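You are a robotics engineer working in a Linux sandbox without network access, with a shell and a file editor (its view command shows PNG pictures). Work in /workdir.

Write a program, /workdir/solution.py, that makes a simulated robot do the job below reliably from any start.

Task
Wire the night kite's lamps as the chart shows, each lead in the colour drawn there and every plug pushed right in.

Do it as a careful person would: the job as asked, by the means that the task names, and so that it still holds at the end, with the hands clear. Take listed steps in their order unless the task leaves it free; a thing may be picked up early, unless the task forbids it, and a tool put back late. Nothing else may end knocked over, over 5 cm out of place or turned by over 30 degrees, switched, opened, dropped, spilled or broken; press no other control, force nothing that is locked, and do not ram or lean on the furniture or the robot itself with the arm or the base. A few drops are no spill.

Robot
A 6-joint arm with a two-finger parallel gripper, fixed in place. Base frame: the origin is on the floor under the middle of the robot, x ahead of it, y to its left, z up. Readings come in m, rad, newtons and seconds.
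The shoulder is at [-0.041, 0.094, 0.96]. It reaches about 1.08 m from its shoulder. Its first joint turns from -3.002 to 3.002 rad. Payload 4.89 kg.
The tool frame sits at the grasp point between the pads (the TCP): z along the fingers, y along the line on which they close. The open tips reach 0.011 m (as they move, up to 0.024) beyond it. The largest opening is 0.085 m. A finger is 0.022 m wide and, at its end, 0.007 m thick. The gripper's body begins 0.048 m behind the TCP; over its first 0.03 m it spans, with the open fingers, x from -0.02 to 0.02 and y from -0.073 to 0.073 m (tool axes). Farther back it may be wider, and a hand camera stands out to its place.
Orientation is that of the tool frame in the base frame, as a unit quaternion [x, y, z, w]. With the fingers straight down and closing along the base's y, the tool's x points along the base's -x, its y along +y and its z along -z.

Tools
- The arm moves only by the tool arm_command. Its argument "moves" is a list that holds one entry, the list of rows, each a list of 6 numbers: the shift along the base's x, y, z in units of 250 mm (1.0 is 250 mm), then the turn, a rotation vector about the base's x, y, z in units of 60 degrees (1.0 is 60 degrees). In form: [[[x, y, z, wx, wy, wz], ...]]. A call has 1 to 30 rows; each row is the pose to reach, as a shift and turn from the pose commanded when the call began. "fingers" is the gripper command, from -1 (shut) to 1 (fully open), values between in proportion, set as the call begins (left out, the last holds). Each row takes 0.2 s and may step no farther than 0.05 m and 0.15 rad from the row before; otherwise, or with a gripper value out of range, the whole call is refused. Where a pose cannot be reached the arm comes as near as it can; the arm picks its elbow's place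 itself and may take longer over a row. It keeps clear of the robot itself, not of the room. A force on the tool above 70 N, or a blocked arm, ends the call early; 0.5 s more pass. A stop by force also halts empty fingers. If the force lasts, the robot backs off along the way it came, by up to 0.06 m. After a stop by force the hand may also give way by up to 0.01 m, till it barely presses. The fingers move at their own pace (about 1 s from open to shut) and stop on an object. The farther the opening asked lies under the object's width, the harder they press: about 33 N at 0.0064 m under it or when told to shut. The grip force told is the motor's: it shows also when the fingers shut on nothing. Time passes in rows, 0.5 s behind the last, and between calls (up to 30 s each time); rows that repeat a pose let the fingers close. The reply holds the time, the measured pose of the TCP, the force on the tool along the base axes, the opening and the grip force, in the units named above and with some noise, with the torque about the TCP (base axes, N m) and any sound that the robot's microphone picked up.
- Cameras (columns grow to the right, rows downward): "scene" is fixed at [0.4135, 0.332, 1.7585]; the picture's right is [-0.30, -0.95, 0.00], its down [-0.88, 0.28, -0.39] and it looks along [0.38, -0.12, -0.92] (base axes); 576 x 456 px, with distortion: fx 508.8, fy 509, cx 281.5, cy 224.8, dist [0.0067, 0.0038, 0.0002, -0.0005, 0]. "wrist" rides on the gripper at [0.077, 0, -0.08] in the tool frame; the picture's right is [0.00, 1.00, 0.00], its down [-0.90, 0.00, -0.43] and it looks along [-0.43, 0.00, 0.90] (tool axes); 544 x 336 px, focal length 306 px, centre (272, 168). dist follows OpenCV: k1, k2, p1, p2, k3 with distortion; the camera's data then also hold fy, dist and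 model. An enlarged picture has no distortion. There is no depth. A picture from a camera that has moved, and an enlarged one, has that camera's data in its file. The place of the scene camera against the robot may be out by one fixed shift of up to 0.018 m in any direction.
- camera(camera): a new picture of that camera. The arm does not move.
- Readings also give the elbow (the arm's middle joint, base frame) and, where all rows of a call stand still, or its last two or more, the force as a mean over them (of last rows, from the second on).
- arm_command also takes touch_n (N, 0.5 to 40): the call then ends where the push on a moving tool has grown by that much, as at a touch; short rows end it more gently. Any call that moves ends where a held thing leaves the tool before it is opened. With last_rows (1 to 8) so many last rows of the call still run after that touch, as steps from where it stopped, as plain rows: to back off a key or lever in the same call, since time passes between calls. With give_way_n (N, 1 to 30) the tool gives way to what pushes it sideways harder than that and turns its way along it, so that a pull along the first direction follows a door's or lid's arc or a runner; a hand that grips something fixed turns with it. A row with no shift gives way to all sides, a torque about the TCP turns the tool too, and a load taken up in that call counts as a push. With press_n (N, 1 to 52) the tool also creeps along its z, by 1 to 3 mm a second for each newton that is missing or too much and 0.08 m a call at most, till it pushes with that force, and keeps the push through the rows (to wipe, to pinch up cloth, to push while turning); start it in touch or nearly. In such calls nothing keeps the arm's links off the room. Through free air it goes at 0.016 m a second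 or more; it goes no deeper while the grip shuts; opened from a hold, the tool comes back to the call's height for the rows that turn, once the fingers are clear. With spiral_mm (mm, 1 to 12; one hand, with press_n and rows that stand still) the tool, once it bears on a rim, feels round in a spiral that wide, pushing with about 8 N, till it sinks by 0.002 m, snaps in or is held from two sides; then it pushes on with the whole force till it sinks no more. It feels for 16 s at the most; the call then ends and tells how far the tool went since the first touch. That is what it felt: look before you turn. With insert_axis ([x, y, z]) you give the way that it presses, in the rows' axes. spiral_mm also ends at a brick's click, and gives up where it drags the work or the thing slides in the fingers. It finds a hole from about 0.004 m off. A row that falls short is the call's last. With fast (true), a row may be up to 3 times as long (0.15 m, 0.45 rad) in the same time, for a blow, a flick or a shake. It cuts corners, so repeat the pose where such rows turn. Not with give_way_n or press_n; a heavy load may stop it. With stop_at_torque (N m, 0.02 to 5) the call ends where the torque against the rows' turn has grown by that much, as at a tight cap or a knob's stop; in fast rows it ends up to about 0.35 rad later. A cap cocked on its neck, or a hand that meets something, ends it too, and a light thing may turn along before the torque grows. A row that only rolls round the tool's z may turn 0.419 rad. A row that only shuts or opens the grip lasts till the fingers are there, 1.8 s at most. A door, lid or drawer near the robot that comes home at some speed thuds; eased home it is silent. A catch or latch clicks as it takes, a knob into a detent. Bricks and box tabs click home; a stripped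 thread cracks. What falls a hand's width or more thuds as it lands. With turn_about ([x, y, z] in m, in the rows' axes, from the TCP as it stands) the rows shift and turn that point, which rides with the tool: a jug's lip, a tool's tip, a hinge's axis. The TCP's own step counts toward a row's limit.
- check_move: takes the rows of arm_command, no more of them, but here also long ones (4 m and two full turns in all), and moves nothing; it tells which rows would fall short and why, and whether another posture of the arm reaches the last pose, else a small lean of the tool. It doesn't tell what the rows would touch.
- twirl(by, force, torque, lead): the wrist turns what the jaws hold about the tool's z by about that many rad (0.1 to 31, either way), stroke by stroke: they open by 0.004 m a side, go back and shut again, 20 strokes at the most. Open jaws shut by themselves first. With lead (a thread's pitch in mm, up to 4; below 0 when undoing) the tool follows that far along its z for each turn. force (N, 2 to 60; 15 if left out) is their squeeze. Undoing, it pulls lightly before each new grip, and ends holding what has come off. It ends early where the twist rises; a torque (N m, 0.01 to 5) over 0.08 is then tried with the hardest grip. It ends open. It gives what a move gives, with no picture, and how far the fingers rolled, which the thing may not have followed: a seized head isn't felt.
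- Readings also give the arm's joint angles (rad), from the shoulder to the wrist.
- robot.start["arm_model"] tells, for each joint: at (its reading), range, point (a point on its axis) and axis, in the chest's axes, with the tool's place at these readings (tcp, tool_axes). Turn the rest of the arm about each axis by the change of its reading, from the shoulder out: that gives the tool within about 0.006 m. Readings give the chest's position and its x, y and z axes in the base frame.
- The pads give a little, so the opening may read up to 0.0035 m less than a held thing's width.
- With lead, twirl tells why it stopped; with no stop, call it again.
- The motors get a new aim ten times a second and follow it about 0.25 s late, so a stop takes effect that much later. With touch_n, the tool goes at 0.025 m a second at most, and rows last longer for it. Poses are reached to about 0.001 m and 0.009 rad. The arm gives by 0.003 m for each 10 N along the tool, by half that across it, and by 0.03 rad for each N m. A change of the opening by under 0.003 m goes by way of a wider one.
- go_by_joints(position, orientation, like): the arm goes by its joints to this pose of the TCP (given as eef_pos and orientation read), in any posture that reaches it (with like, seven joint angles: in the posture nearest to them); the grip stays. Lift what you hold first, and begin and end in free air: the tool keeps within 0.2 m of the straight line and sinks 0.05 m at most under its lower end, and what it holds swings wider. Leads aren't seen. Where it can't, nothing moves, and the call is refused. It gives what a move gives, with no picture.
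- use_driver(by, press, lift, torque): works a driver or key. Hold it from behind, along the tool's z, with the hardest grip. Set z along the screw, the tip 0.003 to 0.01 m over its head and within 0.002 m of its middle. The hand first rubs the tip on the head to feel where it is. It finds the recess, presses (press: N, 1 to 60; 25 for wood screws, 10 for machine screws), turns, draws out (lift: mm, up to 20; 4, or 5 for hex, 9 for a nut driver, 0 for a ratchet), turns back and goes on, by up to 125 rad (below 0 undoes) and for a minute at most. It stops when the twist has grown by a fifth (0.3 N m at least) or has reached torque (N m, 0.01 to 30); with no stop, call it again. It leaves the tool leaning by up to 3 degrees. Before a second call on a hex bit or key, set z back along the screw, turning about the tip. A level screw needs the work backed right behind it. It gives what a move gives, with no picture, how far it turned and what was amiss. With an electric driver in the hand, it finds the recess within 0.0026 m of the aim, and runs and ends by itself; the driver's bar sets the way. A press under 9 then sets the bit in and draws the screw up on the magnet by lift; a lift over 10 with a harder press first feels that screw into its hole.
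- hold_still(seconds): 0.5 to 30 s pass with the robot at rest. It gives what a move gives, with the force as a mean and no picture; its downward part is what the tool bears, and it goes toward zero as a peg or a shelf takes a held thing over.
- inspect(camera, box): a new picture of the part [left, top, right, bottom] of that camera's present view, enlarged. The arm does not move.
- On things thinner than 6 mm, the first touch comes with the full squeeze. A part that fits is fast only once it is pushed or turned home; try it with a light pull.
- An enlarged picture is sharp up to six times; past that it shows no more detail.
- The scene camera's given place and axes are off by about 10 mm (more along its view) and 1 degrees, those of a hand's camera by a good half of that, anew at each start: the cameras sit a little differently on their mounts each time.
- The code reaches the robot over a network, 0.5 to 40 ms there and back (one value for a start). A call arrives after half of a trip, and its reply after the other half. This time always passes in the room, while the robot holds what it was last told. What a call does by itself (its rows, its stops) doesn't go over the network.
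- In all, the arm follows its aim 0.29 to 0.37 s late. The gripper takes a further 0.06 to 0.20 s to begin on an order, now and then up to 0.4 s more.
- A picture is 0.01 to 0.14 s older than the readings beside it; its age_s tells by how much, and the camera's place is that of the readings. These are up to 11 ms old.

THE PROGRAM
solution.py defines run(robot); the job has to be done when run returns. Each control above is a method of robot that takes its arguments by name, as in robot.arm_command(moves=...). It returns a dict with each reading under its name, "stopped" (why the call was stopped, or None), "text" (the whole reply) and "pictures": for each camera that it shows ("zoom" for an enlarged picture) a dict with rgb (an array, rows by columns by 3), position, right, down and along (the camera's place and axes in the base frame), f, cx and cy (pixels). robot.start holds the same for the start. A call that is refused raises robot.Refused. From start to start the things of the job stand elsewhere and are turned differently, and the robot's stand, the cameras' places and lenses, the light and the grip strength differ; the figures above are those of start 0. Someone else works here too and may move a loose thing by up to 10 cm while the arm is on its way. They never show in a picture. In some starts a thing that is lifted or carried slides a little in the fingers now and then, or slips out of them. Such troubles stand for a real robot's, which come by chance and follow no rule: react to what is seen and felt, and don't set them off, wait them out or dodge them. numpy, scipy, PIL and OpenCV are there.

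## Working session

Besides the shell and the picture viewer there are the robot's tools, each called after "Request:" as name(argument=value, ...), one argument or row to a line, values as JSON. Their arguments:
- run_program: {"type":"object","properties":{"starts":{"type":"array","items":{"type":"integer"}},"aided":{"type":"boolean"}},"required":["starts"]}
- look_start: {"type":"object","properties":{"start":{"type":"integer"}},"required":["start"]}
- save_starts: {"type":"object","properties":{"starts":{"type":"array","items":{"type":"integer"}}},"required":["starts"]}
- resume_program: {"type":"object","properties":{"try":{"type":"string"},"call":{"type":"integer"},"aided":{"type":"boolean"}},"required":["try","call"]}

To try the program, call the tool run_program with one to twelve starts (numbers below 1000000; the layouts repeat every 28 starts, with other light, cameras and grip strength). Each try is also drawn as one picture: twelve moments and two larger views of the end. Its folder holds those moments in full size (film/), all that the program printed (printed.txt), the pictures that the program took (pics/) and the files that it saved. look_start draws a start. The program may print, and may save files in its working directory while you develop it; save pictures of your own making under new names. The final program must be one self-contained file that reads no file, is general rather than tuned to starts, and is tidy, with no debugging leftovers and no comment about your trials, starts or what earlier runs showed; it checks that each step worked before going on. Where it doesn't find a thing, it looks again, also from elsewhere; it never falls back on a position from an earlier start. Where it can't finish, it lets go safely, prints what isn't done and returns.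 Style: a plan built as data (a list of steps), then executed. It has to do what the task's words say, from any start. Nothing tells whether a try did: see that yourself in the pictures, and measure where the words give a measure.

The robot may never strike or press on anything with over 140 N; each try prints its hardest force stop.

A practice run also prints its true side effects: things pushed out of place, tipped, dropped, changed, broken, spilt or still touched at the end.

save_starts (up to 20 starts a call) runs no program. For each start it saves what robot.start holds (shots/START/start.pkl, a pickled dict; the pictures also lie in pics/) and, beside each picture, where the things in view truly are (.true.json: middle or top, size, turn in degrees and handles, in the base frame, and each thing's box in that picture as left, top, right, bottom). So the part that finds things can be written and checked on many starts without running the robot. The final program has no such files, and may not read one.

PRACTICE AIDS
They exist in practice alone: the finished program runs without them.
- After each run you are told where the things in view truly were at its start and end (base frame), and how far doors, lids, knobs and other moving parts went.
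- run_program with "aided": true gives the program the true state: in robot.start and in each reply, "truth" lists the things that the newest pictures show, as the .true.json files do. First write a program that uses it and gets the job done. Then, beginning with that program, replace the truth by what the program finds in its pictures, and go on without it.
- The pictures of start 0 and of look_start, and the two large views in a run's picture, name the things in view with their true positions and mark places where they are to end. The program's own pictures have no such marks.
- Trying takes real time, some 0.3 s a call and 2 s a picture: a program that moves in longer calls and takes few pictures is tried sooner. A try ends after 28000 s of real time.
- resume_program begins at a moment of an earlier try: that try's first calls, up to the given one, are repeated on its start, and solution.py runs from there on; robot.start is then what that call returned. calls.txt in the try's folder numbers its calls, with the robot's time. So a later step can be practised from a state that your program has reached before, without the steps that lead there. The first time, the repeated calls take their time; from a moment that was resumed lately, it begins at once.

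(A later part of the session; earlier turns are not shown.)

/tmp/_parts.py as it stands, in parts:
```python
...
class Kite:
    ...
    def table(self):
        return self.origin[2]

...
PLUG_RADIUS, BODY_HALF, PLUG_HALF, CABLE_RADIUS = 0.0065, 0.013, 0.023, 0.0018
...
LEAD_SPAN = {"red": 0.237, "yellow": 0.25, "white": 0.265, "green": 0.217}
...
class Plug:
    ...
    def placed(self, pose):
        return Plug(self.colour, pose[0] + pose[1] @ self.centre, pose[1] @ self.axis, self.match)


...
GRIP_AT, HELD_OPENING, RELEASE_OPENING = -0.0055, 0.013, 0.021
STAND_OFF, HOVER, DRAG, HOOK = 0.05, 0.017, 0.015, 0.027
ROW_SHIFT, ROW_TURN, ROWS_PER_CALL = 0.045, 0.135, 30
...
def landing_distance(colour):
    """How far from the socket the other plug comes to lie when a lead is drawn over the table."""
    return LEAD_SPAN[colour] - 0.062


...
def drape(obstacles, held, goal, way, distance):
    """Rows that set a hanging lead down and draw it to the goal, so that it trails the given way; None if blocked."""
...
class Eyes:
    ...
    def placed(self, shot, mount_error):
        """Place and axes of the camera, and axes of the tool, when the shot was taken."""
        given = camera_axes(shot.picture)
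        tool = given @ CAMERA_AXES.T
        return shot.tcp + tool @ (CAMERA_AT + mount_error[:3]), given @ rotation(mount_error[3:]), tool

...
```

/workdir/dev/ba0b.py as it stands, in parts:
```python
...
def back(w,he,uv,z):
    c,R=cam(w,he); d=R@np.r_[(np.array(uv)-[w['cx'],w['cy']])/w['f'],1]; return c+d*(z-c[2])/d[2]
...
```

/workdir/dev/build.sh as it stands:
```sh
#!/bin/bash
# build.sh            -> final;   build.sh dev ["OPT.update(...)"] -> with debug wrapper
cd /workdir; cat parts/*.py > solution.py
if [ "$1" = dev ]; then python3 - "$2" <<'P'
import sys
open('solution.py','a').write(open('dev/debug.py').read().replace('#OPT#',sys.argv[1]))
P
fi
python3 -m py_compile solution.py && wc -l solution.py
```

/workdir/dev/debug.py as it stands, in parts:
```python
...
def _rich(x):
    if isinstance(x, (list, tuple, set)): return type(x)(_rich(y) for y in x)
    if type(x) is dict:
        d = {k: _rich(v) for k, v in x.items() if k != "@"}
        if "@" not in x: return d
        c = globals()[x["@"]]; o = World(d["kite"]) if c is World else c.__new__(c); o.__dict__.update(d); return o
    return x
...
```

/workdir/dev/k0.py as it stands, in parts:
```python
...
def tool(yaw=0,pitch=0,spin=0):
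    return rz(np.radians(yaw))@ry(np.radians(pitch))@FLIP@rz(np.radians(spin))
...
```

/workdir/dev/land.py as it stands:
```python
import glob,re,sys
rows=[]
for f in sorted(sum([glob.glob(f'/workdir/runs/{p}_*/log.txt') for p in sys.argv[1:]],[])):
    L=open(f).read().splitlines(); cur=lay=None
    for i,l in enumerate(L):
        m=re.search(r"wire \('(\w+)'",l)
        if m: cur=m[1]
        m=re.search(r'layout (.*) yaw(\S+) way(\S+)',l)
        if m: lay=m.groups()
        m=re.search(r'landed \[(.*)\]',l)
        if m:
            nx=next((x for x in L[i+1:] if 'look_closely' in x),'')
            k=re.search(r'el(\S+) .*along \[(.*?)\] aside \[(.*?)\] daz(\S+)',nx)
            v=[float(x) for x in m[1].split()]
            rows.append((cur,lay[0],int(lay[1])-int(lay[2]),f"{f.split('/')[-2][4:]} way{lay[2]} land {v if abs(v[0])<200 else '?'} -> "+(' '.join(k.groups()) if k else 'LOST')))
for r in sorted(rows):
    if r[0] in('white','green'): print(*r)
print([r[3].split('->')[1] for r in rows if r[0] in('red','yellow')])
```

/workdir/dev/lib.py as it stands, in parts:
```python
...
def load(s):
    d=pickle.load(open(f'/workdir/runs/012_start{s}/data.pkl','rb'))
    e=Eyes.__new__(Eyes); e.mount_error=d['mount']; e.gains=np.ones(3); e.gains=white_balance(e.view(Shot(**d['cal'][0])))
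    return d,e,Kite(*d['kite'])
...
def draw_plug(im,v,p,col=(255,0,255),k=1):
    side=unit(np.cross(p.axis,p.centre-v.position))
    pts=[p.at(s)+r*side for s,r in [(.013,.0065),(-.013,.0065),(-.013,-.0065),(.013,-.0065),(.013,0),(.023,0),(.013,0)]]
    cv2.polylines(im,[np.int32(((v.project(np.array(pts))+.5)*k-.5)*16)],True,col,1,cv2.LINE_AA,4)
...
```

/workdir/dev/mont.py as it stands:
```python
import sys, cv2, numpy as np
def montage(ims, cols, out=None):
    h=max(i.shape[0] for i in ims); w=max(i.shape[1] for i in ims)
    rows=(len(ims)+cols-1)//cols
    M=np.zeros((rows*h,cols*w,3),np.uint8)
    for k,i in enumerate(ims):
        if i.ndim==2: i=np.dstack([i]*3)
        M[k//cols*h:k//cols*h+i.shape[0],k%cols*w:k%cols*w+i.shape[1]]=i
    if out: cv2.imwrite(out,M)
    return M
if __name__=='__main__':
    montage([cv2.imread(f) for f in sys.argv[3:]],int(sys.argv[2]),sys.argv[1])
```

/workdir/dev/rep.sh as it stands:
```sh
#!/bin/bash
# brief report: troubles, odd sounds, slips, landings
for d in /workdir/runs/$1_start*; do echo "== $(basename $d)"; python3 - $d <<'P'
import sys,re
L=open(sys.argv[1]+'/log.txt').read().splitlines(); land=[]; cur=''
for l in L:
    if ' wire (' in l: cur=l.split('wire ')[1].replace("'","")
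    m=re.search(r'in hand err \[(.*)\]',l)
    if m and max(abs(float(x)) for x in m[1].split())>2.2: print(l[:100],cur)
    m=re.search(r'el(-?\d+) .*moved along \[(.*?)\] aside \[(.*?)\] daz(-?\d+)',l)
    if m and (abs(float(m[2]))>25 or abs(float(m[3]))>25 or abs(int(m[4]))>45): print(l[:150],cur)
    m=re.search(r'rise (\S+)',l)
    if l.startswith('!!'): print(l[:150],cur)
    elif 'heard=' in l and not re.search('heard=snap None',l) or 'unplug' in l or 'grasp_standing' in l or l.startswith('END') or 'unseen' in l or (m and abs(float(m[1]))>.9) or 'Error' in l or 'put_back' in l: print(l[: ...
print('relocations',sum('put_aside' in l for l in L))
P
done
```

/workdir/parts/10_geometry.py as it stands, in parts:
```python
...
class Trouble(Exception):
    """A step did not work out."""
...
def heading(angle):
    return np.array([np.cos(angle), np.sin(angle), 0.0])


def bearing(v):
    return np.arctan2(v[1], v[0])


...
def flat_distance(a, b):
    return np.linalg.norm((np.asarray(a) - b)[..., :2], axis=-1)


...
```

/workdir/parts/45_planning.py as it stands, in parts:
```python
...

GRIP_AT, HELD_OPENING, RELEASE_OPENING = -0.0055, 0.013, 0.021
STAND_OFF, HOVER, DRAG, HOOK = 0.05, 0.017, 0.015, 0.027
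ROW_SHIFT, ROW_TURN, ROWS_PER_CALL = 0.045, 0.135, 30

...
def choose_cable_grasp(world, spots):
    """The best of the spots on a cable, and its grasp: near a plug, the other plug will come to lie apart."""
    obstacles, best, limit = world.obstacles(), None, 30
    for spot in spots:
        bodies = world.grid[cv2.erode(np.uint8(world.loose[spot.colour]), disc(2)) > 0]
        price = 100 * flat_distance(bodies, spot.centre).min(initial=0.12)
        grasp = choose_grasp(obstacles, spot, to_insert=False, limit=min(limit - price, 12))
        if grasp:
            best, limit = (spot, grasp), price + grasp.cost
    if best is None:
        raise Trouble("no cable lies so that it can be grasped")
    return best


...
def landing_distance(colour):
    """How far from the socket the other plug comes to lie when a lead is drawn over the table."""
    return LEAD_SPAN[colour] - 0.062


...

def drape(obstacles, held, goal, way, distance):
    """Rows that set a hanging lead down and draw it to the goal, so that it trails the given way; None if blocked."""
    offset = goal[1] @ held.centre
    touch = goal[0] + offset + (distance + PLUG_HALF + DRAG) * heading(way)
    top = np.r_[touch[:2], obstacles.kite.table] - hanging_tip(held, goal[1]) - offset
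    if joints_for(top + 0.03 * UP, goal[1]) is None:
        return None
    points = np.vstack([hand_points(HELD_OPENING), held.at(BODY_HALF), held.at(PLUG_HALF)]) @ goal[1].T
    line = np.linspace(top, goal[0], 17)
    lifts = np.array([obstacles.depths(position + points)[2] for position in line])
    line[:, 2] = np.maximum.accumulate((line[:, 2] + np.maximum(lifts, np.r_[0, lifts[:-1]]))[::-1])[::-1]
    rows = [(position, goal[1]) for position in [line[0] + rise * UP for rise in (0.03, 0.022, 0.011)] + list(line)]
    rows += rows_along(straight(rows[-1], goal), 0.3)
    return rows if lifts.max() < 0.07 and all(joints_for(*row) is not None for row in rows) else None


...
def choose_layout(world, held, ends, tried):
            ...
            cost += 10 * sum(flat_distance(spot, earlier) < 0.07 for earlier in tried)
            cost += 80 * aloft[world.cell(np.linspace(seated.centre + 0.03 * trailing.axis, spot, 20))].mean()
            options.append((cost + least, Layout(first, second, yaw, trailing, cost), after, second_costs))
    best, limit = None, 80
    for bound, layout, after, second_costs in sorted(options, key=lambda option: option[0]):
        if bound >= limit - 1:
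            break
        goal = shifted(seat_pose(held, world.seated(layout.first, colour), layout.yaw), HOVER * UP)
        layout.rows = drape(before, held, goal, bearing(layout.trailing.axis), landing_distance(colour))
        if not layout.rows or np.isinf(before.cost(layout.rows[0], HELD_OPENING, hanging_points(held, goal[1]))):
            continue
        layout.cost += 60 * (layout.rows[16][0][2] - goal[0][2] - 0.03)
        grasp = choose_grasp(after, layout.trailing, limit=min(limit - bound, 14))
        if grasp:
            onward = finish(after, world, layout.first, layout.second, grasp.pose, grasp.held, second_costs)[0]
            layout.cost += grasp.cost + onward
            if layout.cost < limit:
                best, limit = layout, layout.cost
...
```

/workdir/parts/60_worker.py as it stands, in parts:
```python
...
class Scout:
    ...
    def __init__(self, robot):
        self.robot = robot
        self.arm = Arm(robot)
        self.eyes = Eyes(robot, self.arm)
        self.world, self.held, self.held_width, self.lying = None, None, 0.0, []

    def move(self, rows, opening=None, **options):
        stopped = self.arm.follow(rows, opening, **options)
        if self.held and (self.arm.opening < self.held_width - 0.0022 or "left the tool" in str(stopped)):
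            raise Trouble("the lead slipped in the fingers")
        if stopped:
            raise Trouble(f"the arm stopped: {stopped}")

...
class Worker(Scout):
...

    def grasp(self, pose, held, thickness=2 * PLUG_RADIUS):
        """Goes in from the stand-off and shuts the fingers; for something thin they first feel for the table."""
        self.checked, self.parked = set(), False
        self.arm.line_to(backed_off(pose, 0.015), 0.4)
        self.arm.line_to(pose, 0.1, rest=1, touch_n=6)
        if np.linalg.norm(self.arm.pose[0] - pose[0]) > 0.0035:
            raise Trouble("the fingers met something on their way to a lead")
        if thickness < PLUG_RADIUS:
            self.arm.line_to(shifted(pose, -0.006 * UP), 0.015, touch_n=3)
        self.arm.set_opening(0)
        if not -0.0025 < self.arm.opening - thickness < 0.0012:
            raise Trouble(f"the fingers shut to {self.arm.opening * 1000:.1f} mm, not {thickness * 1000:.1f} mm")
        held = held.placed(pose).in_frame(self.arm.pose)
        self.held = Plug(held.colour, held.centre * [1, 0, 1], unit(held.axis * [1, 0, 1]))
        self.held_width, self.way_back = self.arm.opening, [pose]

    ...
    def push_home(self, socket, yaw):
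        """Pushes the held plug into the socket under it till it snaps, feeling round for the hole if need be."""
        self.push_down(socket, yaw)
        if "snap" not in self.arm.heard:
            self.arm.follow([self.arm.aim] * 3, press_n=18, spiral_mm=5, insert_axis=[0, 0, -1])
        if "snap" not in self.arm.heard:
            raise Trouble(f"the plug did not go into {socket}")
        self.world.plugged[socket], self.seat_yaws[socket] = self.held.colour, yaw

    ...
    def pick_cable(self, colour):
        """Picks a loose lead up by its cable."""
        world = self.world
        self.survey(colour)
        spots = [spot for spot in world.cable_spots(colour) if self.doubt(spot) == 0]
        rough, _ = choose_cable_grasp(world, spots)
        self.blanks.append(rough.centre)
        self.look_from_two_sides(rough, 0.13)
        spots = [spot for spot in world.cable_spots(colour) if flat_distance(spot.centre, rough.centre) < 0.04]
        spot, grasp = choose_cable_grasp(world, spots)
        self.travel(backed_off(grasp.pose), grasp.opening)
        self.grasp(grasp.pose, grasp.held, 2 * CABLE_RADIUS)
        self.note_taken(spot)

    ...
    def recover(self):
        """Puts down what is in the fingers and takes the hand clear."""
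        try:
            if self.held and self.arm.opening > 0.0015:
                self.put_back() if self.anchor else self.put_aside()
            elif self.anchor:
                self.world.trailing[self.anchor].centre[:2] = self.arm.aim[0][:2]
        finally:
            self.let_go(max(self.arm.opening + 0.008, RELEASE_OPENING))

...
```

View /workdir/v/a.png

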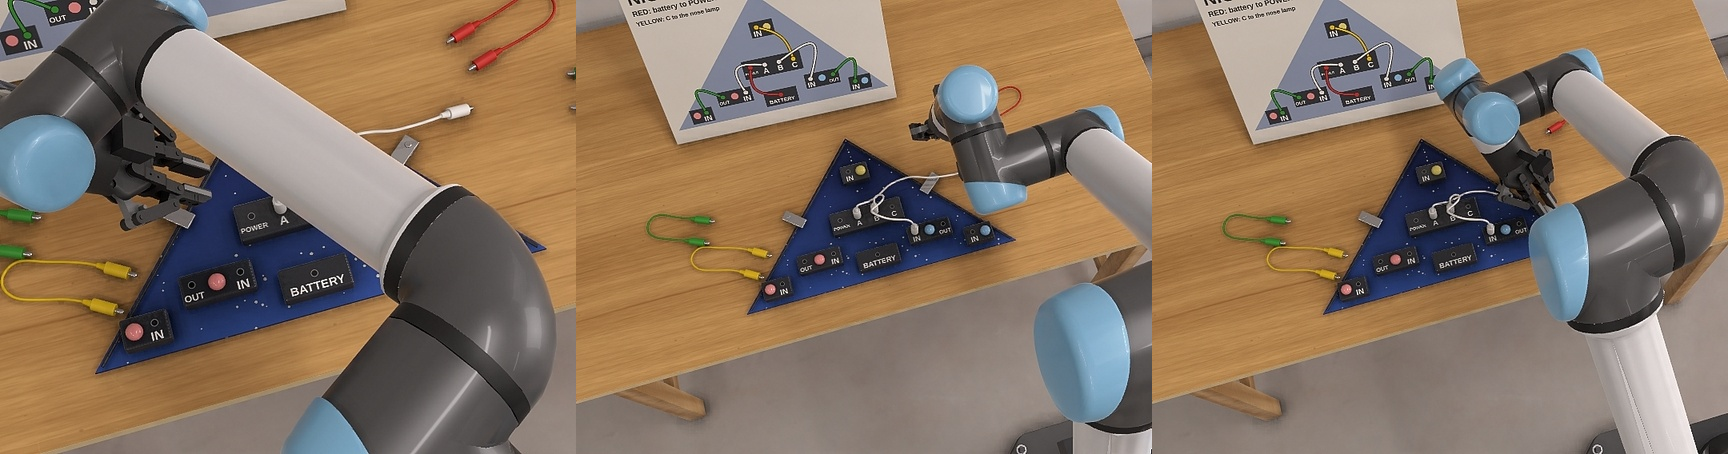

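```bash
cd /workdir && cat > dev/grips.py <<'E'
exec(open('/workdir/dev/lib.py').read())
ims=[]
for a in sys.argv[1:]:
    run,n=a.split(':'); v,held,tr,seat=_rich(pickle.load(gzip.open(f'/workdir/runs/{run}/grip_{int(n):03d}.pk')))
    im=v.rgb[...,::-1].copy(); p=held.placed(v.tool); draw_plug(im,v,p); ims.append(im[:,140:410])
    c=min([np.array(t['centre']) for t in tr if t['name']==p.colour+' plug'],key=lambda c:np.linalg.norm(c-p.centre))
    print(a,'true-held in tool frame',(c-p.centre)@v.tool[1]*1000,'held',held.centre*1000,held.axis)
montage(ims,len(ims),'v/a.png')
E
python3 dev/grips.py 020_start2:97 020_start2:162 020_start28:177 020_start34:171; sed -n 41,50p runs/020_start2/log.txt | cut -c1-150
```

```text
020_start2:97 true-held in tool frame [-0.6855  0.1536 -0.3153] held [-3.4127  0.     25.061 ] [ 0.6448 -0.      0.7644]
020_start2:162 true-held in tool frame [ 4.5523 -0.3285 -7.8747] held [-2.836  -0.     25.9866] [ 0.6388 -0.      0.7694]
020_start28:177 true-held in tool frame [2.6742 0.0843 2.9228] held [-3.4593  0.     24.7948] [ 0.7081 -0.      0.7061]
020_start34:171 true-held in tool frame [ 1.8874 -1.2045  2.9011] held [-3.5384 -0.     24.4016] [ 0.7088 -0.      0.7054]
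   #159 pick -> phi40 yaw42 open33 cost7.5 w0.013 grip33.1
   #162 in hand err [3.2 -7.9 -3.1]
      #163 heard=None row 10 touch F=[0.5, -0.2, 1.2] w=0.013 
      #164 heard=snap stopped in row 3: it sank and bears again, or is held from two sides; the commanded pose i F=[-0.1, -0.5, 1.6] w=0.013 [0.0025, 
   #164 push_home -> left IN yaw-70 off [3.6 -7.6 -3.0]
   #168 look_at_seat -> left IN rise 0.0 err [-0.2 -0.2 0.3]
#168 t358 r337 wire ('yellow', 'C', 'nose IN')
#168 t358 r337 pick_cable yellow
   #173 survey -> y[-13.0 200.7] y[-48.7 222.5]
      #181 heard=None row 5: touch F=[0.0, 0.4, -0.5] w=0.0246 
```

View /workdir/v/a.png

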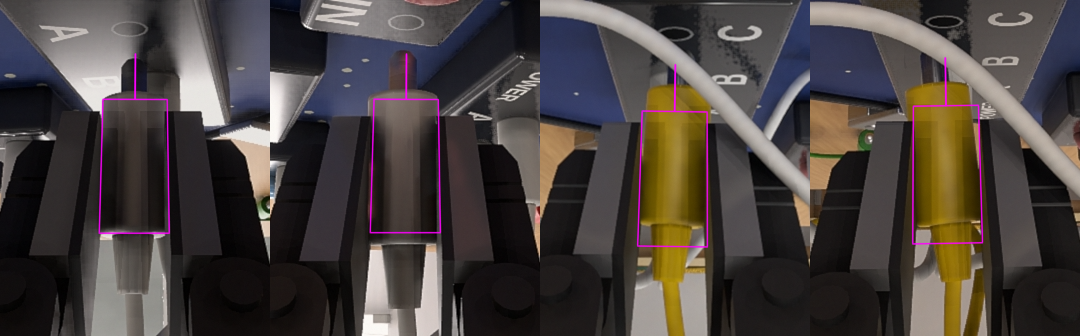

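```bash
cd /workdir && cat > dev/sub.py <<'E'
def sub(f,a,b):
    f='/workdir/'+(f if '/' in f else 'parts/'+[x for x in __import__('os').listdir('/workdir/parts') if x.startswith(f)][0])
    s=open(f).read(); assert s.count(a)==1,(f,a,s.count(a)); open(f,'w').write(s.replace(a,b))
def between(f,a,b,new):
    """replace from the start of a up to (not including) b"""
    f='/workdir/'+(f if '/' in f else 'parts/'+[x for x in __import__('os').listdir('/workdir/parts') if x.startswith(f)][0])
    s=open(f).read(); assert s.count(a)==1,(f,a,s.count(a)); i=s.index(a); j=s.index(b,i) if b else len(s); open(f,'w').write(s[:i]+new+s[j:])
E
python3 - <<'E'
exec(open('/workdir/dev/sub.py').read())
sub('45','''    return LEAD_SPAN[colour] - 0.062
''','''    return LEAD_SPAN[colour] - 0.062 - SLACK.get(colour, 0)
''')
sub('45','''ROW_SHIFT, ROW_TURN, ROWS_PER_CALL''','''SLACK = {"white": 0.012}
ROW_SHIFT, ROW_TURN, ROWS_PER_CALL''')
sub('45','''def drape(obstacles, held, goal, way, distance):
    """Rows that set a hanging lead down and draw it to the goal, so that it trails the given way; None if blocked."""
    offset = goal[1] @ held.centre
    touch = goal[0] + offset + (distance + PLUG_HALF + DRAG) * heading(way)''','''def drape(obstacles, held, goal, way, distance, slack=0.0):
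    """Rows that set a hanging lead down and draw it to the goal, so that it trails the given way; None if blocked.

    To leave slack in the cable, they draw it that much too far and come back.
    """
    offset = goal[1] @ held.centre
    touch = goal[0] + offset + (distance + slack + PLUG_HALF + DRAG) * heading(way)''')
sub('45','''    line = np.linspace(top, goal[0], 17)
''','''    line = np.linspace(top, goal[0] - slack * heading(way), 17)
    line = np.vstack([line, np.linspace(line[-1], goal[0], 3 if slack else 0)])
''')
sub('45','''        layout.rows = drape(before, held, goal, bearing(layout.trailing.axis), landing_distance(colour))
''','''        layout.rows = drape(before, held, goal, bearing(layout.trailing.axis), landing_distance(colour),
                            SLACK.get(colour, 0))
''')
sub('45','''        price = 100 * flat_distance(bodies, spot.centre).min(initial=0.12)
''','''        price = 100 * abs(flat_distance(bodies, spot.centre).min(initial=0.14) - 0.035)
''')
sub('45','GRIP_AT, HELD_OPENING, RELEASE_OPENING = -0.0055, 0.013, 0.021\n','GRIP_AT, HELD_OPENING, RELEASE_OPENING = -0.0055, 0.013, 0.021\nON_PLUG, ON_CABLE = (0.0105, 0.0142), (0.0007, 0.009)\n')
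sub('60',"self.world, self.held, self.held_width, self.lying = None, None, 0.0, []","self.world, self.held, self.least_opening, self.lying = None, None, 0.0, []")
sub('60',"self.arm.opening < self.held_width - 0.0022","self.arm.opening < self.least_opening")
sub('60',''', pose, held, thickness=2 * PLUG_RADIUS):
        """Goes in from the stand-off and shuts the fingers; for something thin they first feel for the table."""''',''', pose, held, openings=ON_PLUG):
        """Goes in from the stand-off and shuts the fingers; for a cable they first feel for the table."""''')
sub('60',"        if thickness < PLUG_RADIUS:","        if openings == ON_CABLE:")
sub('60','''        if not -0.0025 < self.arm.opening - thickness < 0.0012:
            raise Trouble(f"the fingers shut to {self.arm.opening * 1000:.1f} mm, not {thickness * 1000:.1f} mm")''','''        if not openings[0] < self.arm.opening < openings[1]:
            raise Trouble(f"the grasp missed: the fingers shut to {self.arm.opening * 1000:.1f} mm")''')
sub('60',"self.held_width, self.way_back = self.arm.opening, [pose]","self.least_opening, self.way_back = openings[0], [pose]")
sub('60',"grasp.held, 2 * CABLE_RADIUS)","grasp.held, ON_CABLE)")
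sub('60',"spiral_mm=5","spiral_mm=8")
sub('60',"if self.held and self.arm.opening > 0.0015:","if self.held and self.arm.opening > ON_CABLE[0]:")
E
dev/build.sh dev
```

```text
1918 solution.py
```

Request:
run_program(
  starts=[3,4,5,7,8,9,10,12],
  aided=true,
)

```text
start 3: the program ran to its end; ended at 945 s after 395 calls; force stops 0; side effects: none; picture: runs/021_start3/film.png
truly, at the start (base frame, m): red lead middle [0.761, 0.08, 0.742]; red plug middle [0.718, 0.138, 0.746], turned 160.0 degrees; red plug middle [0.757, 0.152, 0.746], turned 110.0 degrees; yellow lead middle [0.732, 0.615, 0.742]; yellow plug middle [0.675, 0.563, 0.746], turned -17.0 degrees; yellow plug middle [0.711, 0.541, 0.746], turned 129.0 degrees; white lead middle [0.546, -0.072, 0.742]; white plug middle [0.554, 0.006, 0.746], turned 144.0 degrees; white plug middle [0.593, -0.009, 0.746], turned 20.0 degrees; white lead middle [0.794, 0.687, 0.742]; white plug middle [0.787, 0.608, 0.746], turned 50.0 degrees; white plug middle [0.829, 0.616, 0.746], turned 175.0 degrees; green lead middle [0.706, -0.017, 0.742]; green plug middle [0.662, 0.033, 0.746], turned -177.0 degrees; green plug middle [0.701, 0.05, 0.746], turned 47.0 degrees; green lead middle [0.689, 0.744, 0.742]
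truly, at the end (base frame, m): red lead middle [0.654, 0.339, 0.822]; red plug middle [0.601, 0.33, 0.775], turned -117.0 degrees; red plug middle [0.681, 0.378, 0.775], turned -10.0 degrees; yellow lead middle [0.74, 0.3, 0.835]; yellow plug middle [0.681, 0.282, 0.775], turned -44.0 degrees; yellow plug middle [0.769, 0.34, 0.775], turned 88.0 degrees; white lead middle [0.641, 0.303, 0.788]; white plug middle [0.681, 0.314, 0.775], turned -9.0 degrees; white plug middle [0.624, 0.255, 0.776], turned 48.0 degrees; white lead middle [0.674, 0.357, 0.809]; white plug middle [0.624, 0.404, 0.775], turned 23.0 degrees; white plug middle [0.681, 0.346, 0.775], turned 83.0 degrees; green lead middle [0.636, 0.182, 0.822]; green plug middle [0.595, 0.158, 0.775], turned 86.0 degrees; green plug middle [0.624, 0.204, 0.775], turned 19.0 degrees; green lead middle [0.637, 0.477, 0.818]
Trouble with the yellow lead from C to nose IN: the plug did not go into nose IN
All leads are wired as the chart shows.

start 4: the program ran to its end; ended at 700 s after 300 calls; force stops 0; side effects: none; picture: runs/021_start4/film.png
truly, at the start (base frame, m): red lead middle [0.85, -0.195, 0.742]; red plug middle [0.8, -0.143, 0.746], turned -161.0 degrees; red plug middle [0.838, -0.125, 0.746], turned 54.0 degrees; yellow lead middle [0.64, 0.591, 0.742]; yellow plug middle [0.618, 0.518, 0.746], turned 14.0 degrees; yellow plug middle [0.66, 0.518, 0.746], turned 160.0 degrees; white lead middle [0.641, -0.092, 0.742]; white plug middle [0.604, -0.021, 0.746], turned 180.0 degrees; white plug middle [0.646, -0.014, 0.746], turned 161.0 degrees; white lead middle [0.823, 0.506, 0.742]; white plug middle [0.833, 0.428, 0.746], turned 75.0 degrees; white plug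 middle [0.872, 0.444, 0.746], turned -174.0 degrees; green lead middle [0.774, -0.116, 0.742]; green plug middle [0.756, -0.054, 0.746], turned 172.0 degrees; green plug middle [0.798, -0.051, 0.746], turned 18.0 degrees; green lead middle [0.854, 0.579, 0.742]
truly, at the end (base frame, m): red lead middle [0.687, 0.282, 0.805]; red plug middle [0.731, 0.278, 0.775], turned 89.0 degrees; red plug middle [0.651, 0.23, 0.775], turned -19.0 degrees; yellow lead middle [0.791, 0.195, 0.792]; yellow plug middle [0.819, 0.241, 0.775], turned 99.0 degrees; yellow plug middle [0.731, 0.182, 0.775], turned -53.0 degrees; white lead middle [0.731, 0.17, 0.789]; white plug middle [0.674, 0.156, 0.775], turned 94.0 degrees; white plug middle [0.731, 0.214, 0.775], turned -20.0 degrees; white lead middle [0.727, 0.286, 0.785]; white plug middle [0.731, 0.246, 0.775], turned 174.0 degrees; white plug middle [0.674, 0.304, 0.775], turned -178.0 degrees; green lead middle [0.66, 0.088, 0.832]; green plug middle [0.674, 0.104, 0.775], turned 18.0 degrees; green plug middle [0.645, 0.058, 0.775], turned 91.0 degrees; green lead middle [0.642, 0.375, 0.823]
All leads are wired as the chart shows.

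start 5: the program ran to its end; ended at 797 s after 338 calls; force stops 0; side effects: none; picture: runs/021_start5/film.png
truly, at the start (base frame, m): red lead middle [0.746, -0.224, 0.742]; red plug middle [0.721, -0.156, 0.746], turned 171.0 degrees; red plug middle [0.763, -0.154, 0.746], turned 80.0 degrees; yellow lead middle [0.598, 0.487, 0.742]; yellow plug middle [0.575, 0.414, 0.746], turned 13.0 degrees; yellow plug middle [0.617, 0.413, 0.746], turned 159.0 degrees; white lead middle [0.579, -0.17, 0.742]; white plug middle [0.525, -0.112, 0.746], turned -168.0 degrees; white plug middle [0.563, -0.092, 0.746], turned 68.0 degrees; white lead middle [0.873, 0.525, 0.742]; white plug middle [0.829, 0.459, 0.746], turned 21.0 degrees; white plug middle [0.868, 0.446, 0.746], turned 146.0 degrees; green lead middle [0.703, -0.118, 0.742]; green plug middle [0.699, -0.052, 0.746], turned 155.0 degrees; green plug middle [0.74, -0.061, 0.746], turned 5.0 degrees; green lead middle [0.729, 0.497, 0.742]
truly, at the end (base frame, m): red lead middle [0.601, 0.224, 0.812]; red plug middle [0.631, 0.228, 0.775], turned -21.0 degrees; red plug middle [0.551, 0.18, 0.775], turned -45.0 degrees; yellow lead middle [0.661, 0.184, 0.812]; yellow plug middle [0.631, 0.132, 0.775], turned -120.0 degrees; yellow plug middle [0.719, 0.191, 0.775], turned 101.0 degrees; white lead middle [0.627, 0.12, 0.788]; white plug middle [0.574, 0.106, 0.775], turned 104.0 degrees; white plug middle [0.631, 0.164, 0.775], turned -49.0 degrees; white lead middle [0.601, 0.195, 0.793]; white plug middle [0.574, 0.254, 0.775], turned 66.0 degrees; white plug middle [0.631, 0.196, 0.775], turned 95.0 degrees; green lead middle [0.551, 0.037, 0.832]; green plug middle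 [0.574, 0.054, 0.775], turned 18.0 degrees; green plug middle [0.545, 0.008, 0.775], turned -166.0 degrees; green lead middle [0.578, 0.329, 0.828]
All leads are wired as the chart shows.

start 7: the program ran to its end; ended at 1002 s after 466 calls; force stops 0; side effects: none; picture: runs/021_start7/film.png
truly, at the start (base frame, m): red lead middle [0.739, -0.058, 0.742]; red plug middle [0.711, 0.009, 0.746], turned 146.0 degrees; red plug middle [0.752, 0.013, 0.746], turned 82.0 degrees; yellow lead middle [0.651, 0.614, 0.744]; yellow plug middle [0.596, 0.561, 0.746], turned -30.0 degrees; yellow plug middle [0.632, 0.541, 0.746], turned -31.0 degrees; white lead middle [0.684, -0.175, 0.742]; white plug middle [0.634, -0.114, 0.746], turned -172.0 degrees; white plug middle [0.673, -0.097, 0.746], turned 64.0 degrees; white lead middle [0.706, 0.51, 0.742]; white plug middle [0.706, 0.431, 0.746], turned 78.0 degrees; white plug middle [0.747, 0.442, 0.746], turned 174.0 degrees; green lead middle [0.824, -0.161, 0.742]; green plug middle [0.771, -0.121, 0.746], turned -165.0 degrees; green plug middle [0.805, -0.097, 0.746], turned 60.0 degrees; green lead middle [0.699, 0.637, 0.743]
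truly, at the end (base frame, m): red lead middle [0.701, 0.25, 0.792]; red plug middle [0.65, 0.23, 0.775], turned 17.0 degrees; red plug middle [0.731, 0.278, 0.775], turned 66.0 degrees; yellow lead middle [0.797, 0.183, 0.806]; yellow plug middle [0.819, 0.241, 0.775], turned 88.0 degrees; yellow plug middle [0.731, 0.182, 0.775], turned -159.0 degrees; white lead middle [0.729, 0.167, 0.786]; white plug middle [0.674, 0.155, 0.776], turned 120.0 degrees; white plug middle [0.731, 0.214, 0.775], turned -19.0 degrees; white lead middle [0.693, 0.254, 0.784]; white plug middle [0.731, 0.246, 0.775], turned -180.0 degrees; white plug middle [0.674, 0.304, 0.775], turned 138.0 degrees; green lead middle [0.686, 0.376, 0.821]; green plug middle [0.674, 0.356, 0.775], turned -16.0 degrees; green plug middle [0.645, 0.402, 0.775], turned -84.0 degrees; green lead middle [0.685, 0.084, 0.823]
Trouble with the yellow lead from C to nose IN: the yellow plug is not as it was seen before
Trouble with the yellow lead from C to nose IN: the grasp missed: the fingers shut to 15.9 mm
Trouble with the yellow lead from C to nose IN: the grasp missed: the fingers shut to 15.6 mm
Trouble with the red lead from POWER to BATTERY: the plug did not go into POWER
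All leads are wired as the chart shows.

start 8: the program ran to its end; ended at 698 s after 306 calls; force stops 0; side effects: none; picture: runs/021_start8/film.png
truly, at the start (base frame, m): red lead middle [0.591, -0.126, 0.742]; red plug middle [0.58, -0.055, 0.746], turned 132.0 degrees; red plug middle [0.621, -0.061, 0.746], turned 82.0 degrees; yellow lead middle [0.46, 0.53, 0.742]; yellow plug middle [0.441, 0.456, 0.746], turned 17.0 degrees; yellow plug middle [0.483, 0.457, 0.746], turned 163.0 degrees; white lead middle [0.52, -0.19, 0.742]; white plug middle [0.488, -0.118, 0.746], turned 174.0 degrees; white plug middle [0.529, -0.112, 0.746], turned 50.0 degrees; white lead middle [0.753, 0.528, 0.742]; white plug middle [0.735, 0.451, 0.746], turned 42.0 degrees; white plug middle [0.777, 0.453, 0.746], turned 167.0 degrees; green lead middle [0.688, -0.126, 0.742]; green plug middle [0.661, -0.065, 0.746], turned 166.0 degrees; green plug middle [0.703, -0.061, 0.746], turned 30.0 degrees; green lead middle [0.559, 0.548, 0.742]
truly, at the end (base frame, m): red lead middle [0.554, 0.194, 0.822]; red plug middle [0.501, 0.18, 0.775], turned -6.0 degrees; red plug middle [0.581, 0.228, 0.775], turned 88.0 degrees; yellow lead middle [0.615, 0.179, 0.804]; yellow plug middle [0.581, 0.132, 0.775], turned 164.0 degrees; yellow plug middle [0.669, 0.191, 0.775], turned 103.0 degrees; white lead middle [0.573, 0.112, 0.803]; white plug middle [0.523, 0.106, 0.775], turned 101.0 degrees; white plug middle [0.581, 0.164, 0.775], turned -20.0 degrees; white lead middle [0.54, 0.188, 0.806]; white plug middle [0.581, 0.196, 0.775], turned 102.0 degrees; white plug middle [0.524, 0.254, 0.775], turned 124.0 degrees; green lead middle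 [0.536, 0.034, 0.821]; green plug middle [0.495, 0.008, 0.775], turned 93.0 degrees; green plug middle [0.524, 0.054, 0.775], turned 30.0 degrees; green lead middle [0.535, 0.328, 0.823]
All leads are wired as the chart shows.

start 9: the program ran to its end; ended at 809 s after 364 calls; force stops 0; side effects: none; picture: runs/021_start9/film.png
truly, at the start (base frame, m): red lead middle [0.67, -0.015, 0.744]; red plug middle [0.616, 0.034, 0.746], turned 33.0 degrees; red plug middle [0.655, 0.055, 0.747], turned 12.0 degrees; yellow lead middle [0.527, 0.686, 0.742]; yellow plug middle [0.505, 0.612, 0.746], turned 15.0 degrees; yellow plug middle [0.547, 0.612, 0.746], turned 161.0 degrees; white lead middle [0.518, -0.072, 0.742]; white plug middle [0.505, 0.006, 0.746], turned 159.0 degrees; white plug middle [0.547, 0.001, 0.746], turned 35.0 degrees; white lead middle [0.83, 0.616, 0.742]; white plug middle [0.769, 0.566, 0.746], turned 4.0 degrees; white plug middle [0.803, 0.542, 0.746], turned 129.0 degrees; green lead middle [0.693, 0.011, 0.742]; green plug middle [0.706, 0.077, 0.746], turned 119.0 degrees; green plug middle [0.742, 0.056, 0.746], turned -1.0 degrees; green lead middle [0.7, 0.654, 0.742]
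truly, at the end (base frame, m): red lead middle [0.598, 0.297, 0.791]; red plug middle [0.551, 0.28, 0.775], turned 22.0 degrees; red plug middle [0.631, 0.328, 0.775], turned 97.0 degrees; yellow lead middle [0.693, 0.248, 0.818]; yellow plug middle [0.719, 0.291, 0.775], turned -93.0 degrees; yellow plug middle [0.632, 0.232, 0.775], turned -165.0 degrees; white lead middle [0.625, 0.214, 0.801]; white plug middle [0.573, 0.206, 0.775], turned 95.0 degrees; white plug middle [0.631, 0.264, 0.775], turned -20.0 degrees; white lead middle [0.591, 0.297, 0.806]; white plug middle [0.631, 0.296, 0.775], turned 179.0 degrees; white plug middle [0.574, 0.354, 0.775], turned -31.0 degrees; green lead middle [0.547, 0.135, 0.829]; green plug middle [0.574, 0.154, 0.775], turned 19.0 degrees; green plug middle [0.545, 0.108, 0.775], turned -114.0 degrees; green lead middle [0.556, 0.423, 0.832]
All leads are wired as the chart shows.

start 10: the program ran to its end; ended at 943 s after 427 calls; force stops 0; side effects: none; picture: runs/021_start10/film.png
truly, at the start (base frame, m): red lead middle [0.833, -0.02, 0.742]; red plug middle [0.792, 0.039, 0.746], turned 158.0 degrees; red plug middle [0.832, 0.052, 0.746], turned 108.0 degrees; yellow lead middle [0.635, 0.556, 0.742]; yellow plug middle [0.601, 0.488, 0.746], turned 4.0 degrees; yellow plug middle [0.642, 0.48, 0.746], turned 150.0 degrees; white lead middle [0.581, -0.199, 0.742]; white plug middle [0.602, -0.123, 0.746], turned 133.0 degrees; white plug middle [0.638, -0.145, 0.746], turned 9.0 degrees; white lead middle [0.748, 0.501, 0.742]; white plug middle [0.702, 0.436, 0.746], turned 17.0 degrees; white plug middle [0.741, 0.422, 0.746], turned 145.0 degrees; green lead middle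 [0.626, -0.049, 0.742]; green plug middle [0.631, 0.018, 0.746], turned 138.0 degrees; green plug middle [0.67, 0.002, 0.746], turned 2.0 degrees; green lead middle [0.804, 0.482, 0.742]
truly, at the end (base frame, m): red lead middle [0.637, 0.283, 0.811]; red plug middle [0.681, 0.278, 0.776], turned 89.0 degrees; red plug middle [0.601, 0.23, 0.775], turned -15.0 degrees; yellow lead middle [0.734, 0.205, 0.782]; yellow plug middle [0.769, 0.241, 0.775], turned -91.0 degrees; yellow plug middle [0.681, 0.182, 0.776], turned -145.0 degrees; white lead middle [0.636, 0.205, 0.784]; white plug middle [0.681, 0.213, 0.776], turned -51.0 degrees; white plug middle [0.624, 0.155, 0.776], turned 45.0 degrees; white lead middle [0.683, 0.301, 0.8]; white plug middle [0.7, 0.364, 0.756], turned 19.0 degrees; white plug middle [0.681, 0.245, 0.775], turned -31.0 degrees; green lead middle [0.637, 0.084, 0.813]; green plug middle [0.595, 0.059, 0.776], turned 78.0 degrees; green plug middle [0.624, 0.104, 0.775], turned 19.0 degrees; green lead middle [0.592, 0.368, 0.814]
Trouble with the red lead from POWER to BATTERY: the grasp missed: the fingers shut to 0.1 mm
Trouble with the white lead from A to left IN: the grasp missed: the fingers shut to 1.7 mm
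Trouble with the white lead from A to left IN: the grasp missed: the fingers shut to 10.2 mm
Trouble with the white lead from A to left IN: the lead slipped in the fingers
Trouble with the white lead from A to left IN: the white plug is not where it was expected
Trouble with the white lead from A to left IN: the white plug is not where it was expected
Trouble with the white lead from A to left IN: the white plug is not where it was expected
gave up

start 12: the program ran to its end; ended at 859 s after 401 calls; force stops 0; side effects: none; picture: runs/021_start12/film.png
truly, at the start (base frame, m): red lead middle [0.718, -0.108, 0.742]; red plug middle [0.668, -0.056, 0.746], turned 167.0 degrees; red plug middle [0.706, -0.037, 0.746], turned 117.0 degrees; yellow lead middle [0.497, 0.623, 0.742]; yellow plug middle [0.478, 0.549, 0.746], turned 17.0 degrees; yellow plug middle [0.52, 0.55, 0.746], turned 163.0 degrees; white lead middle [0.451, -0.135, 0.742]; white plug middle [0.465, -0.057, 0.746], turned 139.0 degrees; white plug middle [0.503, -0.075, 0.746], turned 14.0 degrees; white lead middle [0.706, 0.573, 0.742]; white plug middle [0.697, 0.495, 0.746], turned 49.0 degrees; white plug middle [0.739, 0.501, 0.746], turned 174.0 degrees; green lead middle [0.541, -0.027, 0.742]; green plug middle [0.51, 0.033, 0.746], turned 169.0 degrees; green plug middle [0.552, 0.039, 0.746], turned 34.0 degrees; green lead middle [0.634, 0.536, 0.742]
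truly, at the end (base frame, m): red lead middle [0.551, 0.289, 0.826]; red plug middle [0.501, 0.28, 0.775], turned -139.0 degrees; red plug middle [0.581, 0.328, 0.775], turned -20.0 degrees; yellow lead middle [0.639, 0.246, 0.791]; yellow plug middle [0.669, 0.291, 0.775], turned 82.0 degrees; yellow plug middle [0.581, 0.232, 0.775], turned -80.0 degrees; white lead middle [0.537, 0.253, 0.794]; white plug middle [0.581, 0.264, 0.775], turned -50.0 degrees; white plug middle [0.524, 0.206, 0.775], turned 44.0 degrees; white lead middle [0.543, 0.302, 0.81]; white plug middle [0.581, 0.296, 0.775], turned 178.0 degrees; white plug middle [0.524, 0.354, 0.775], turned 89.0 degrees; green lead middle [0.532, 0.132, 0.828]; green plug middle [0.495, 0.108, 0.775], turned 73.0 degrees; green plug middle [0.523, 0.154, 0.775], turned 19.0 degrees; green lead middle [0.514, 0.416, 0.799]
Trouble with the yellow lead from C to nose IN: the yellow plug is not as it was seen before
Trouble with the yellow lead from C to nose IN: the grasp missed: the fingers shut to 16.1 mm
Trouble with the yellow lead from C to nose IN: the grasp missed: the fingers shut to 15.8 mm
Trouble with the green lead from left OUT to left tip IN: the grasp missed: the fingers shut to 0.2 mm
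Trouble with the green lead from left OUT to left tip IN: the fingers met something on their way to a lead
All leads are wired as the chart shows.
```

```bash
cd /workdir; dev/rep.sh 021 | grep -v "look_at_seat" | cut -c1-175; python3 dev/land.py 021 | grep white
```

```text
== 021_start10
   #77 in hand err [-0.1 -0.8 2.6] (white, A, left IN)
      #160 heard=pop None F=[-0.3, 0.5, 0.8] w=0.0213 
#182 t415 r519 grasp_standing ('A', np.float64(0.01280000000000001))
!! #186 grasp_standing: the grasp missed: the fingers shut to 0.1 mm (red, POWER, BATTERY)
   #269 look_closely -> green [54.4 184.5 11.8] az69 el-28 m0.92 err ? moved along [-30.9] aside [-21.2] daz31 (green, left OUT, left tip IN)
   #312 look_closely -> white [49.4 -1.9 12.0] az43 el-1 m0.73 err [0.4 0.1 1.1] moved along [49.4] aside [-17.8] daz43 (white, A, left IN)
!! #318 pick: the grasp missed: the fingers shut to 1.7 mm (white, A, left IN)
!! #337 pick: the grasp missed: the fingers shut to 10.2 mm (white, A, left IN)
   #350 look_closely -> white [45.3 16.0 11.8] az46 el2 m0.76 err [0.4 -0.0 0.9] moved along [-7.0] aside [0.6] daz-178 (white, A, left IN)
!! #359 plug_second_end: the lead slipped in the fingers (white, A, left IN)
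#360 t785 r982 put_back 
#366 t808 r1023 unplug left IN
#366 t808 r1023 grasp_standing ('left IN',)
      #371 heard=pop None F=[0.0, -0.9, -0.1] w=0.0127 
      #378 heard=None row 10 touch F=[-2.2, -1.9, 2.1] w=0.0127 
      #379 heard=snap stopped in row 3: it sank and bears again, or is held from two sides; the commanded pose i F=[-0.7, 1.5, 1.8] w=0.0127 [-0.0004, -0.0016, -0.0073]
!! #386 look_closely: the white plug is not where it was expected (white, A, left IN)
!! #396 look_closely: the white plug is not where it was expected (white, A, left IN)
!! #409 look_closely: the white plug is not where it was expected (white, A, left IN)
!! #422 look_closely: the white plug is not where it was expected (white, A, left IN)
END real 1186 in calls 949 sim 943.1 plugged 11 troubles 8
relocations 0
== 021_start12
!! #125 look_closely: the yellow plug is not where it was expected (yellow, C, nose IN)
!! #137 pick: the yellow plug is not as it was seen before (yellow, C, nose IN)
!! #155 pick: the grasp missed: the fingers shut to 16.1 mm (yellow, C, nose IN)
!! #173 pick: the grasp missed: the fingers shut to 15.8 mm (yellow, C, nose IN)
#177 t379 r486 unplug nose IN
#177 t379 r486 grasp_standing ('nose IN',)
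      #182 heard=pop None F=[0.5, -0.2, 0.4] w=0.013 
!! #317 look_closely: the green plug is not where it was expected (green, left OUT, left tip IN)
!! #332 pick: the grasp missed: the fingers shut to 0.2 mm (green, left OUT, left tip IN)
      #350 heard=None row 5: touch F=[-1.3, -0.3, 5.0] w=0.037 
!! #350 pick: the fingers met something on their way to a lead (green, left OUT, left tip IN)
END real 1053 in calls 808 sim 859.3 plugged 12 troubles 7
relocations 0
== 021_start3
      #104 heard=None row 10 touch F=[0.2, -0.2, 1.5] w=0.013 
      #105 heard=snap stopped in row 3: it sank and bears again, or is held from two sides; the commanded pose i F=[-2.0, -0.8, 2.3] w=0.013 [0.0001, -0.0003, -0.0094]
   #120 in hand err [-1.2 1.7 2.9] (white, A, left IN)
   #168 in hand err [0.8 -3.7 -0.5] (yellow, C, nose IN)
      #169 heard=None row 14 touch F=[-0.2, 0.9, 1.3] w=0.0127 
      #170 heard=None stopped in row 3: it sank and bears again, or is held from two sides; the commanded pose i F=[0.0, 0.8, 2.9] w=0.0127 [-0.0026, 0.0186, -0.016]
!! #170 push_home: the plug did not go into nose IN (yellow, C, nose IN)
   #353 look_closely -> green [18.3 219.5 11.7] az103 el-26 m0.90 err ? moved along [-36.3] aside [-18.4] daz43 (green, left OUT, left tip IN)
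END real 1097 in calls 883 sim 945.2 plugged 12 troubles 1
relocations 4
== 021_start4
   #266 look_closely -> green [35.2 234.5 6.5] az85 el-0 m0.90 err [-0.3 0.8 -0.4] moved along [-14.9] aside [-25.3] daz25 (green, left OUT, left tip IN)
END real 845 in calls 673 sim 700.4 plugged 12 troubles 0
relocations 1
== 021_start5
   #43 look_closely -> white [69.2 -167.8 6.5] az-95 el0 m0.85 err [-0.5 -0.6 -0.5] moved along [-31.6] aside [49.1] daz-13 (white, B, right IN)
   #52 in hand err [0.9 -0.0 4.0] (white, B, right IN)
   #194 look_closely -> red [111.0 144.3 6.5] az68 el0 m0.90 err [-0.4 -0.5 -0.5] moved along [-28.4] aside [-10.1] daz23 (red, POWER, BATTERY)
   #203 in hand err [0.4 0.4 3.4] (red, POWER, BATTERY)
      #204 heard=None row 8: touch F=[0.0, 2.3, -0.5] w=0.0125 
      #205 heard=snap stopped in row 3: it sank and bears again, or is held from two sides; the commanded pose i F=[1.0, 0.7, 0.9] w=0.0125 [-0.0001, 0.0008, -0.0071]
      #276 heard=None row 8: touch F=[-0.7, -1.2, 1.5] w=0.0134 
      #277 heard=snap stopped in row 3: it sank and bears again, or is held from two sides; the commanded pose i F=[0.4, 0.5, 1.5] w=0.0129 [0.0002, 0.0004, -0.0095]
!! #284 look_closely: the green plug is not where it was expected (green, left OUT, left tip IN)
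END real 939 in calls 721 sim 796.5 plugged 12 troubles 1
relocations 1
== 021_start7
   #47 look_closely -> white [40.8 -196.2 6.5] az-103 el0 m0.84 err [0.1 -0.5 -0.9] moved along [-14.7] aside [-55.3] daz-43 (white, B, right IN)
!! #148 look_closely: the yellow plug is not where it was expected (yellow, C, nose IN)
   #158 look_closely -> yellow [-4.2 -167.4 24.1] az-134 el-19 m0.86 err [2.2 -9.6 11.7] moved along [12.5] aside [-26.3] daz-1 (yellow, C, nose IN)
!! #160 pick: the yellow plug is not as it was seen before (yellow, C, nose IN)
!! #178 pick: the grasp missed: the fingers shut to 15.9 mm (yellow, C, nose IN)
!! #196 pick: the grasp missed: the fingers shut to 15.6 mm (yellow, C, nose IN)
#200 t430 r514 unplug nose IN
#200 t430 r514 grasp_standing ('nose IN',)
      #205 heard=pop None F=[-0.7, -0.2, 0.0] w=0.0129 
      #251 heard=None row 11 touch F=[0.7, 1.1, 1.9] w=0.0128 
      #252 heard=None None F=[-10.1, -3.0, 8.7] w=0.0128 [0.0011, 0.0059, -0.0026]
!! #252 push_home: the plug did not go into POWER (red, POWER, BATTERY)
      #283 heard=None row 11 touch F=[0.7, 0.6, 1.0] w=0.0129 
      #284 heard=snap stopped in row 3: it sank and bears again, or is held from two sides; the commanded pose i F=[-0.3, 0.7, 3.0] w=0.0129 [-0.001, 0.001, -0.004]
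   #291 look_closely -> red [126.3 167.3 6.5] az34 el0 m0.91 err [0.7 -0.2 -1.0] moved along [-3.5] aside [-28.1] daz-19 (red, POWER, BATTERY)
   #336 look_closely -> green [46.1 -196.5 11.8] az-72 el-26 m0.91 err ? moved along [-30.3] aside [6.4] daz-35 (green, right OUT, right tip IN)
#402 t928 r1091 grasp_standing ('POWER', np.float64(0.0011000000000000025))
      #408 heard=None row 5: touch F=[0.7, 0.7, -0.2] w=0.0129 
END real 1170 in calls 948 sim 1002.0 plugged 12 troubles 5
relocations 2
== 021_start8
   #211 look_closely -> green [24.3 -211.3 11.7] az-86 el-25 m0.91 err [-0.6 -0.2 -0.3] moved along [-37.8] aside [12.2] daz-34 (green, right OUT, right tip IN)
   #257 look_closely -> green [44.9 205.5 11.6] az71 el-26 m0.92 err ? moved along [-25.8] aside [0.7] daz34 (green, left OUT, left tip IN)
END real 863 in calls 662 sim 697.8 plugged 12 troubles 0
relocations 0
== 021_start9
   #107 look_closely -> white [121.3 171.7 8.0] az75 el-1 m0.87 err [0.4 -0.4 0.7] moved along [4.5] aside [-27.1] daz15 (white, A, left IN)
   #115 in hand err [-0.7 0.5 2.3] (white, A, left IN)
      #116 heard=None row 8: touch F=[-0.4, 0.1, 1.6] w=0.0129 
      #117 heard=snap stopped in row 3: it sank and bears again, or is held from two sides; the commanded pose i F=[-1.1, 0.6, 1.8] w=0.0129 [-0.0009, 0.0016, -0.0094]
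   #230 look_closely -> green [65.4 -184.2 6.5] az-61 el-0 m0.90 err [0.7 -0.3 -0.8] moved along [-22.5] aside [28.4] daz-23 (green, right OUT, right tip IN)
#319 t766 r886 grasp_standing ('A', np.float64(0.0013000000000000025))
      #324 heard=None row 6: touch F=[1.5, -0.1, 1.6] w=0.0129 
END real 943 in calls 738 sim 809.5 plugged 12 troubles 0
relocations 2
white A -70 start9 way60 land [4.6, -26.6, 0.8] -> y 4.5 -27.1 15
white A -63 start4 way53 land [18.6, -5.7, 0.4] -> y 18.8 -5.4 1
white A -53 start12 way53 land [24.7, -14.9, 0.5] -> y 25.0 -15.5 -0
white A -45 start3 way-45 land [-21.3, -12.8, 0.7] -> y -20.6 -12.5 38
white A -45 start7 way45 land [17.8, -6.3, 0.9] -> y 17.9 -6.9 -4
white A -40 start10 way30 land [13.1, -2.3, 0.4] -> y 13.3 -2.5 -4
white A -35 start5 way-45 land [7.0, 8.6, 5.5] -> y 6.9 8.5 35
white A -35 start8 way-45 land [12.2, -4.9, 0.5] -> y 13.4 -6.2 -11
white A 8 start10 way82 land [-71.5, -3.4, 9.4] -> LOST
white B 32 start10 way-82 land [12.1, 3.4, 0.4] -> y 13.4 3.1 4
white B 32 start12 way-82 land [11.0, 2.8, 0.5] -> y 12.4 2.3 4
white B 32 start5 way-82 land [-32.2, 49.7, 0.5] -> y -31.6 49.1 -13
white B 33 start8 way-53 land [-2.8, -13.0, 0.5] -> y -2.2 -14.4 -21
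white B 33 start9 way-53 land [-3.5, -6.7, 0.8] -> y -2.5 -7.5 -18
white B 35 start3 way-45 land [14.1, -5.7, 0.7] -> y 15.4 -5.5 6
white B 40 start4 way-60 land [-3.2, -9.1, 0.4] -> y -3.0 -9.7 -20
white B 40 start7 way-60 land [0.4, -34.1, 5.9] -> y -14.7 -55.3 -43
```

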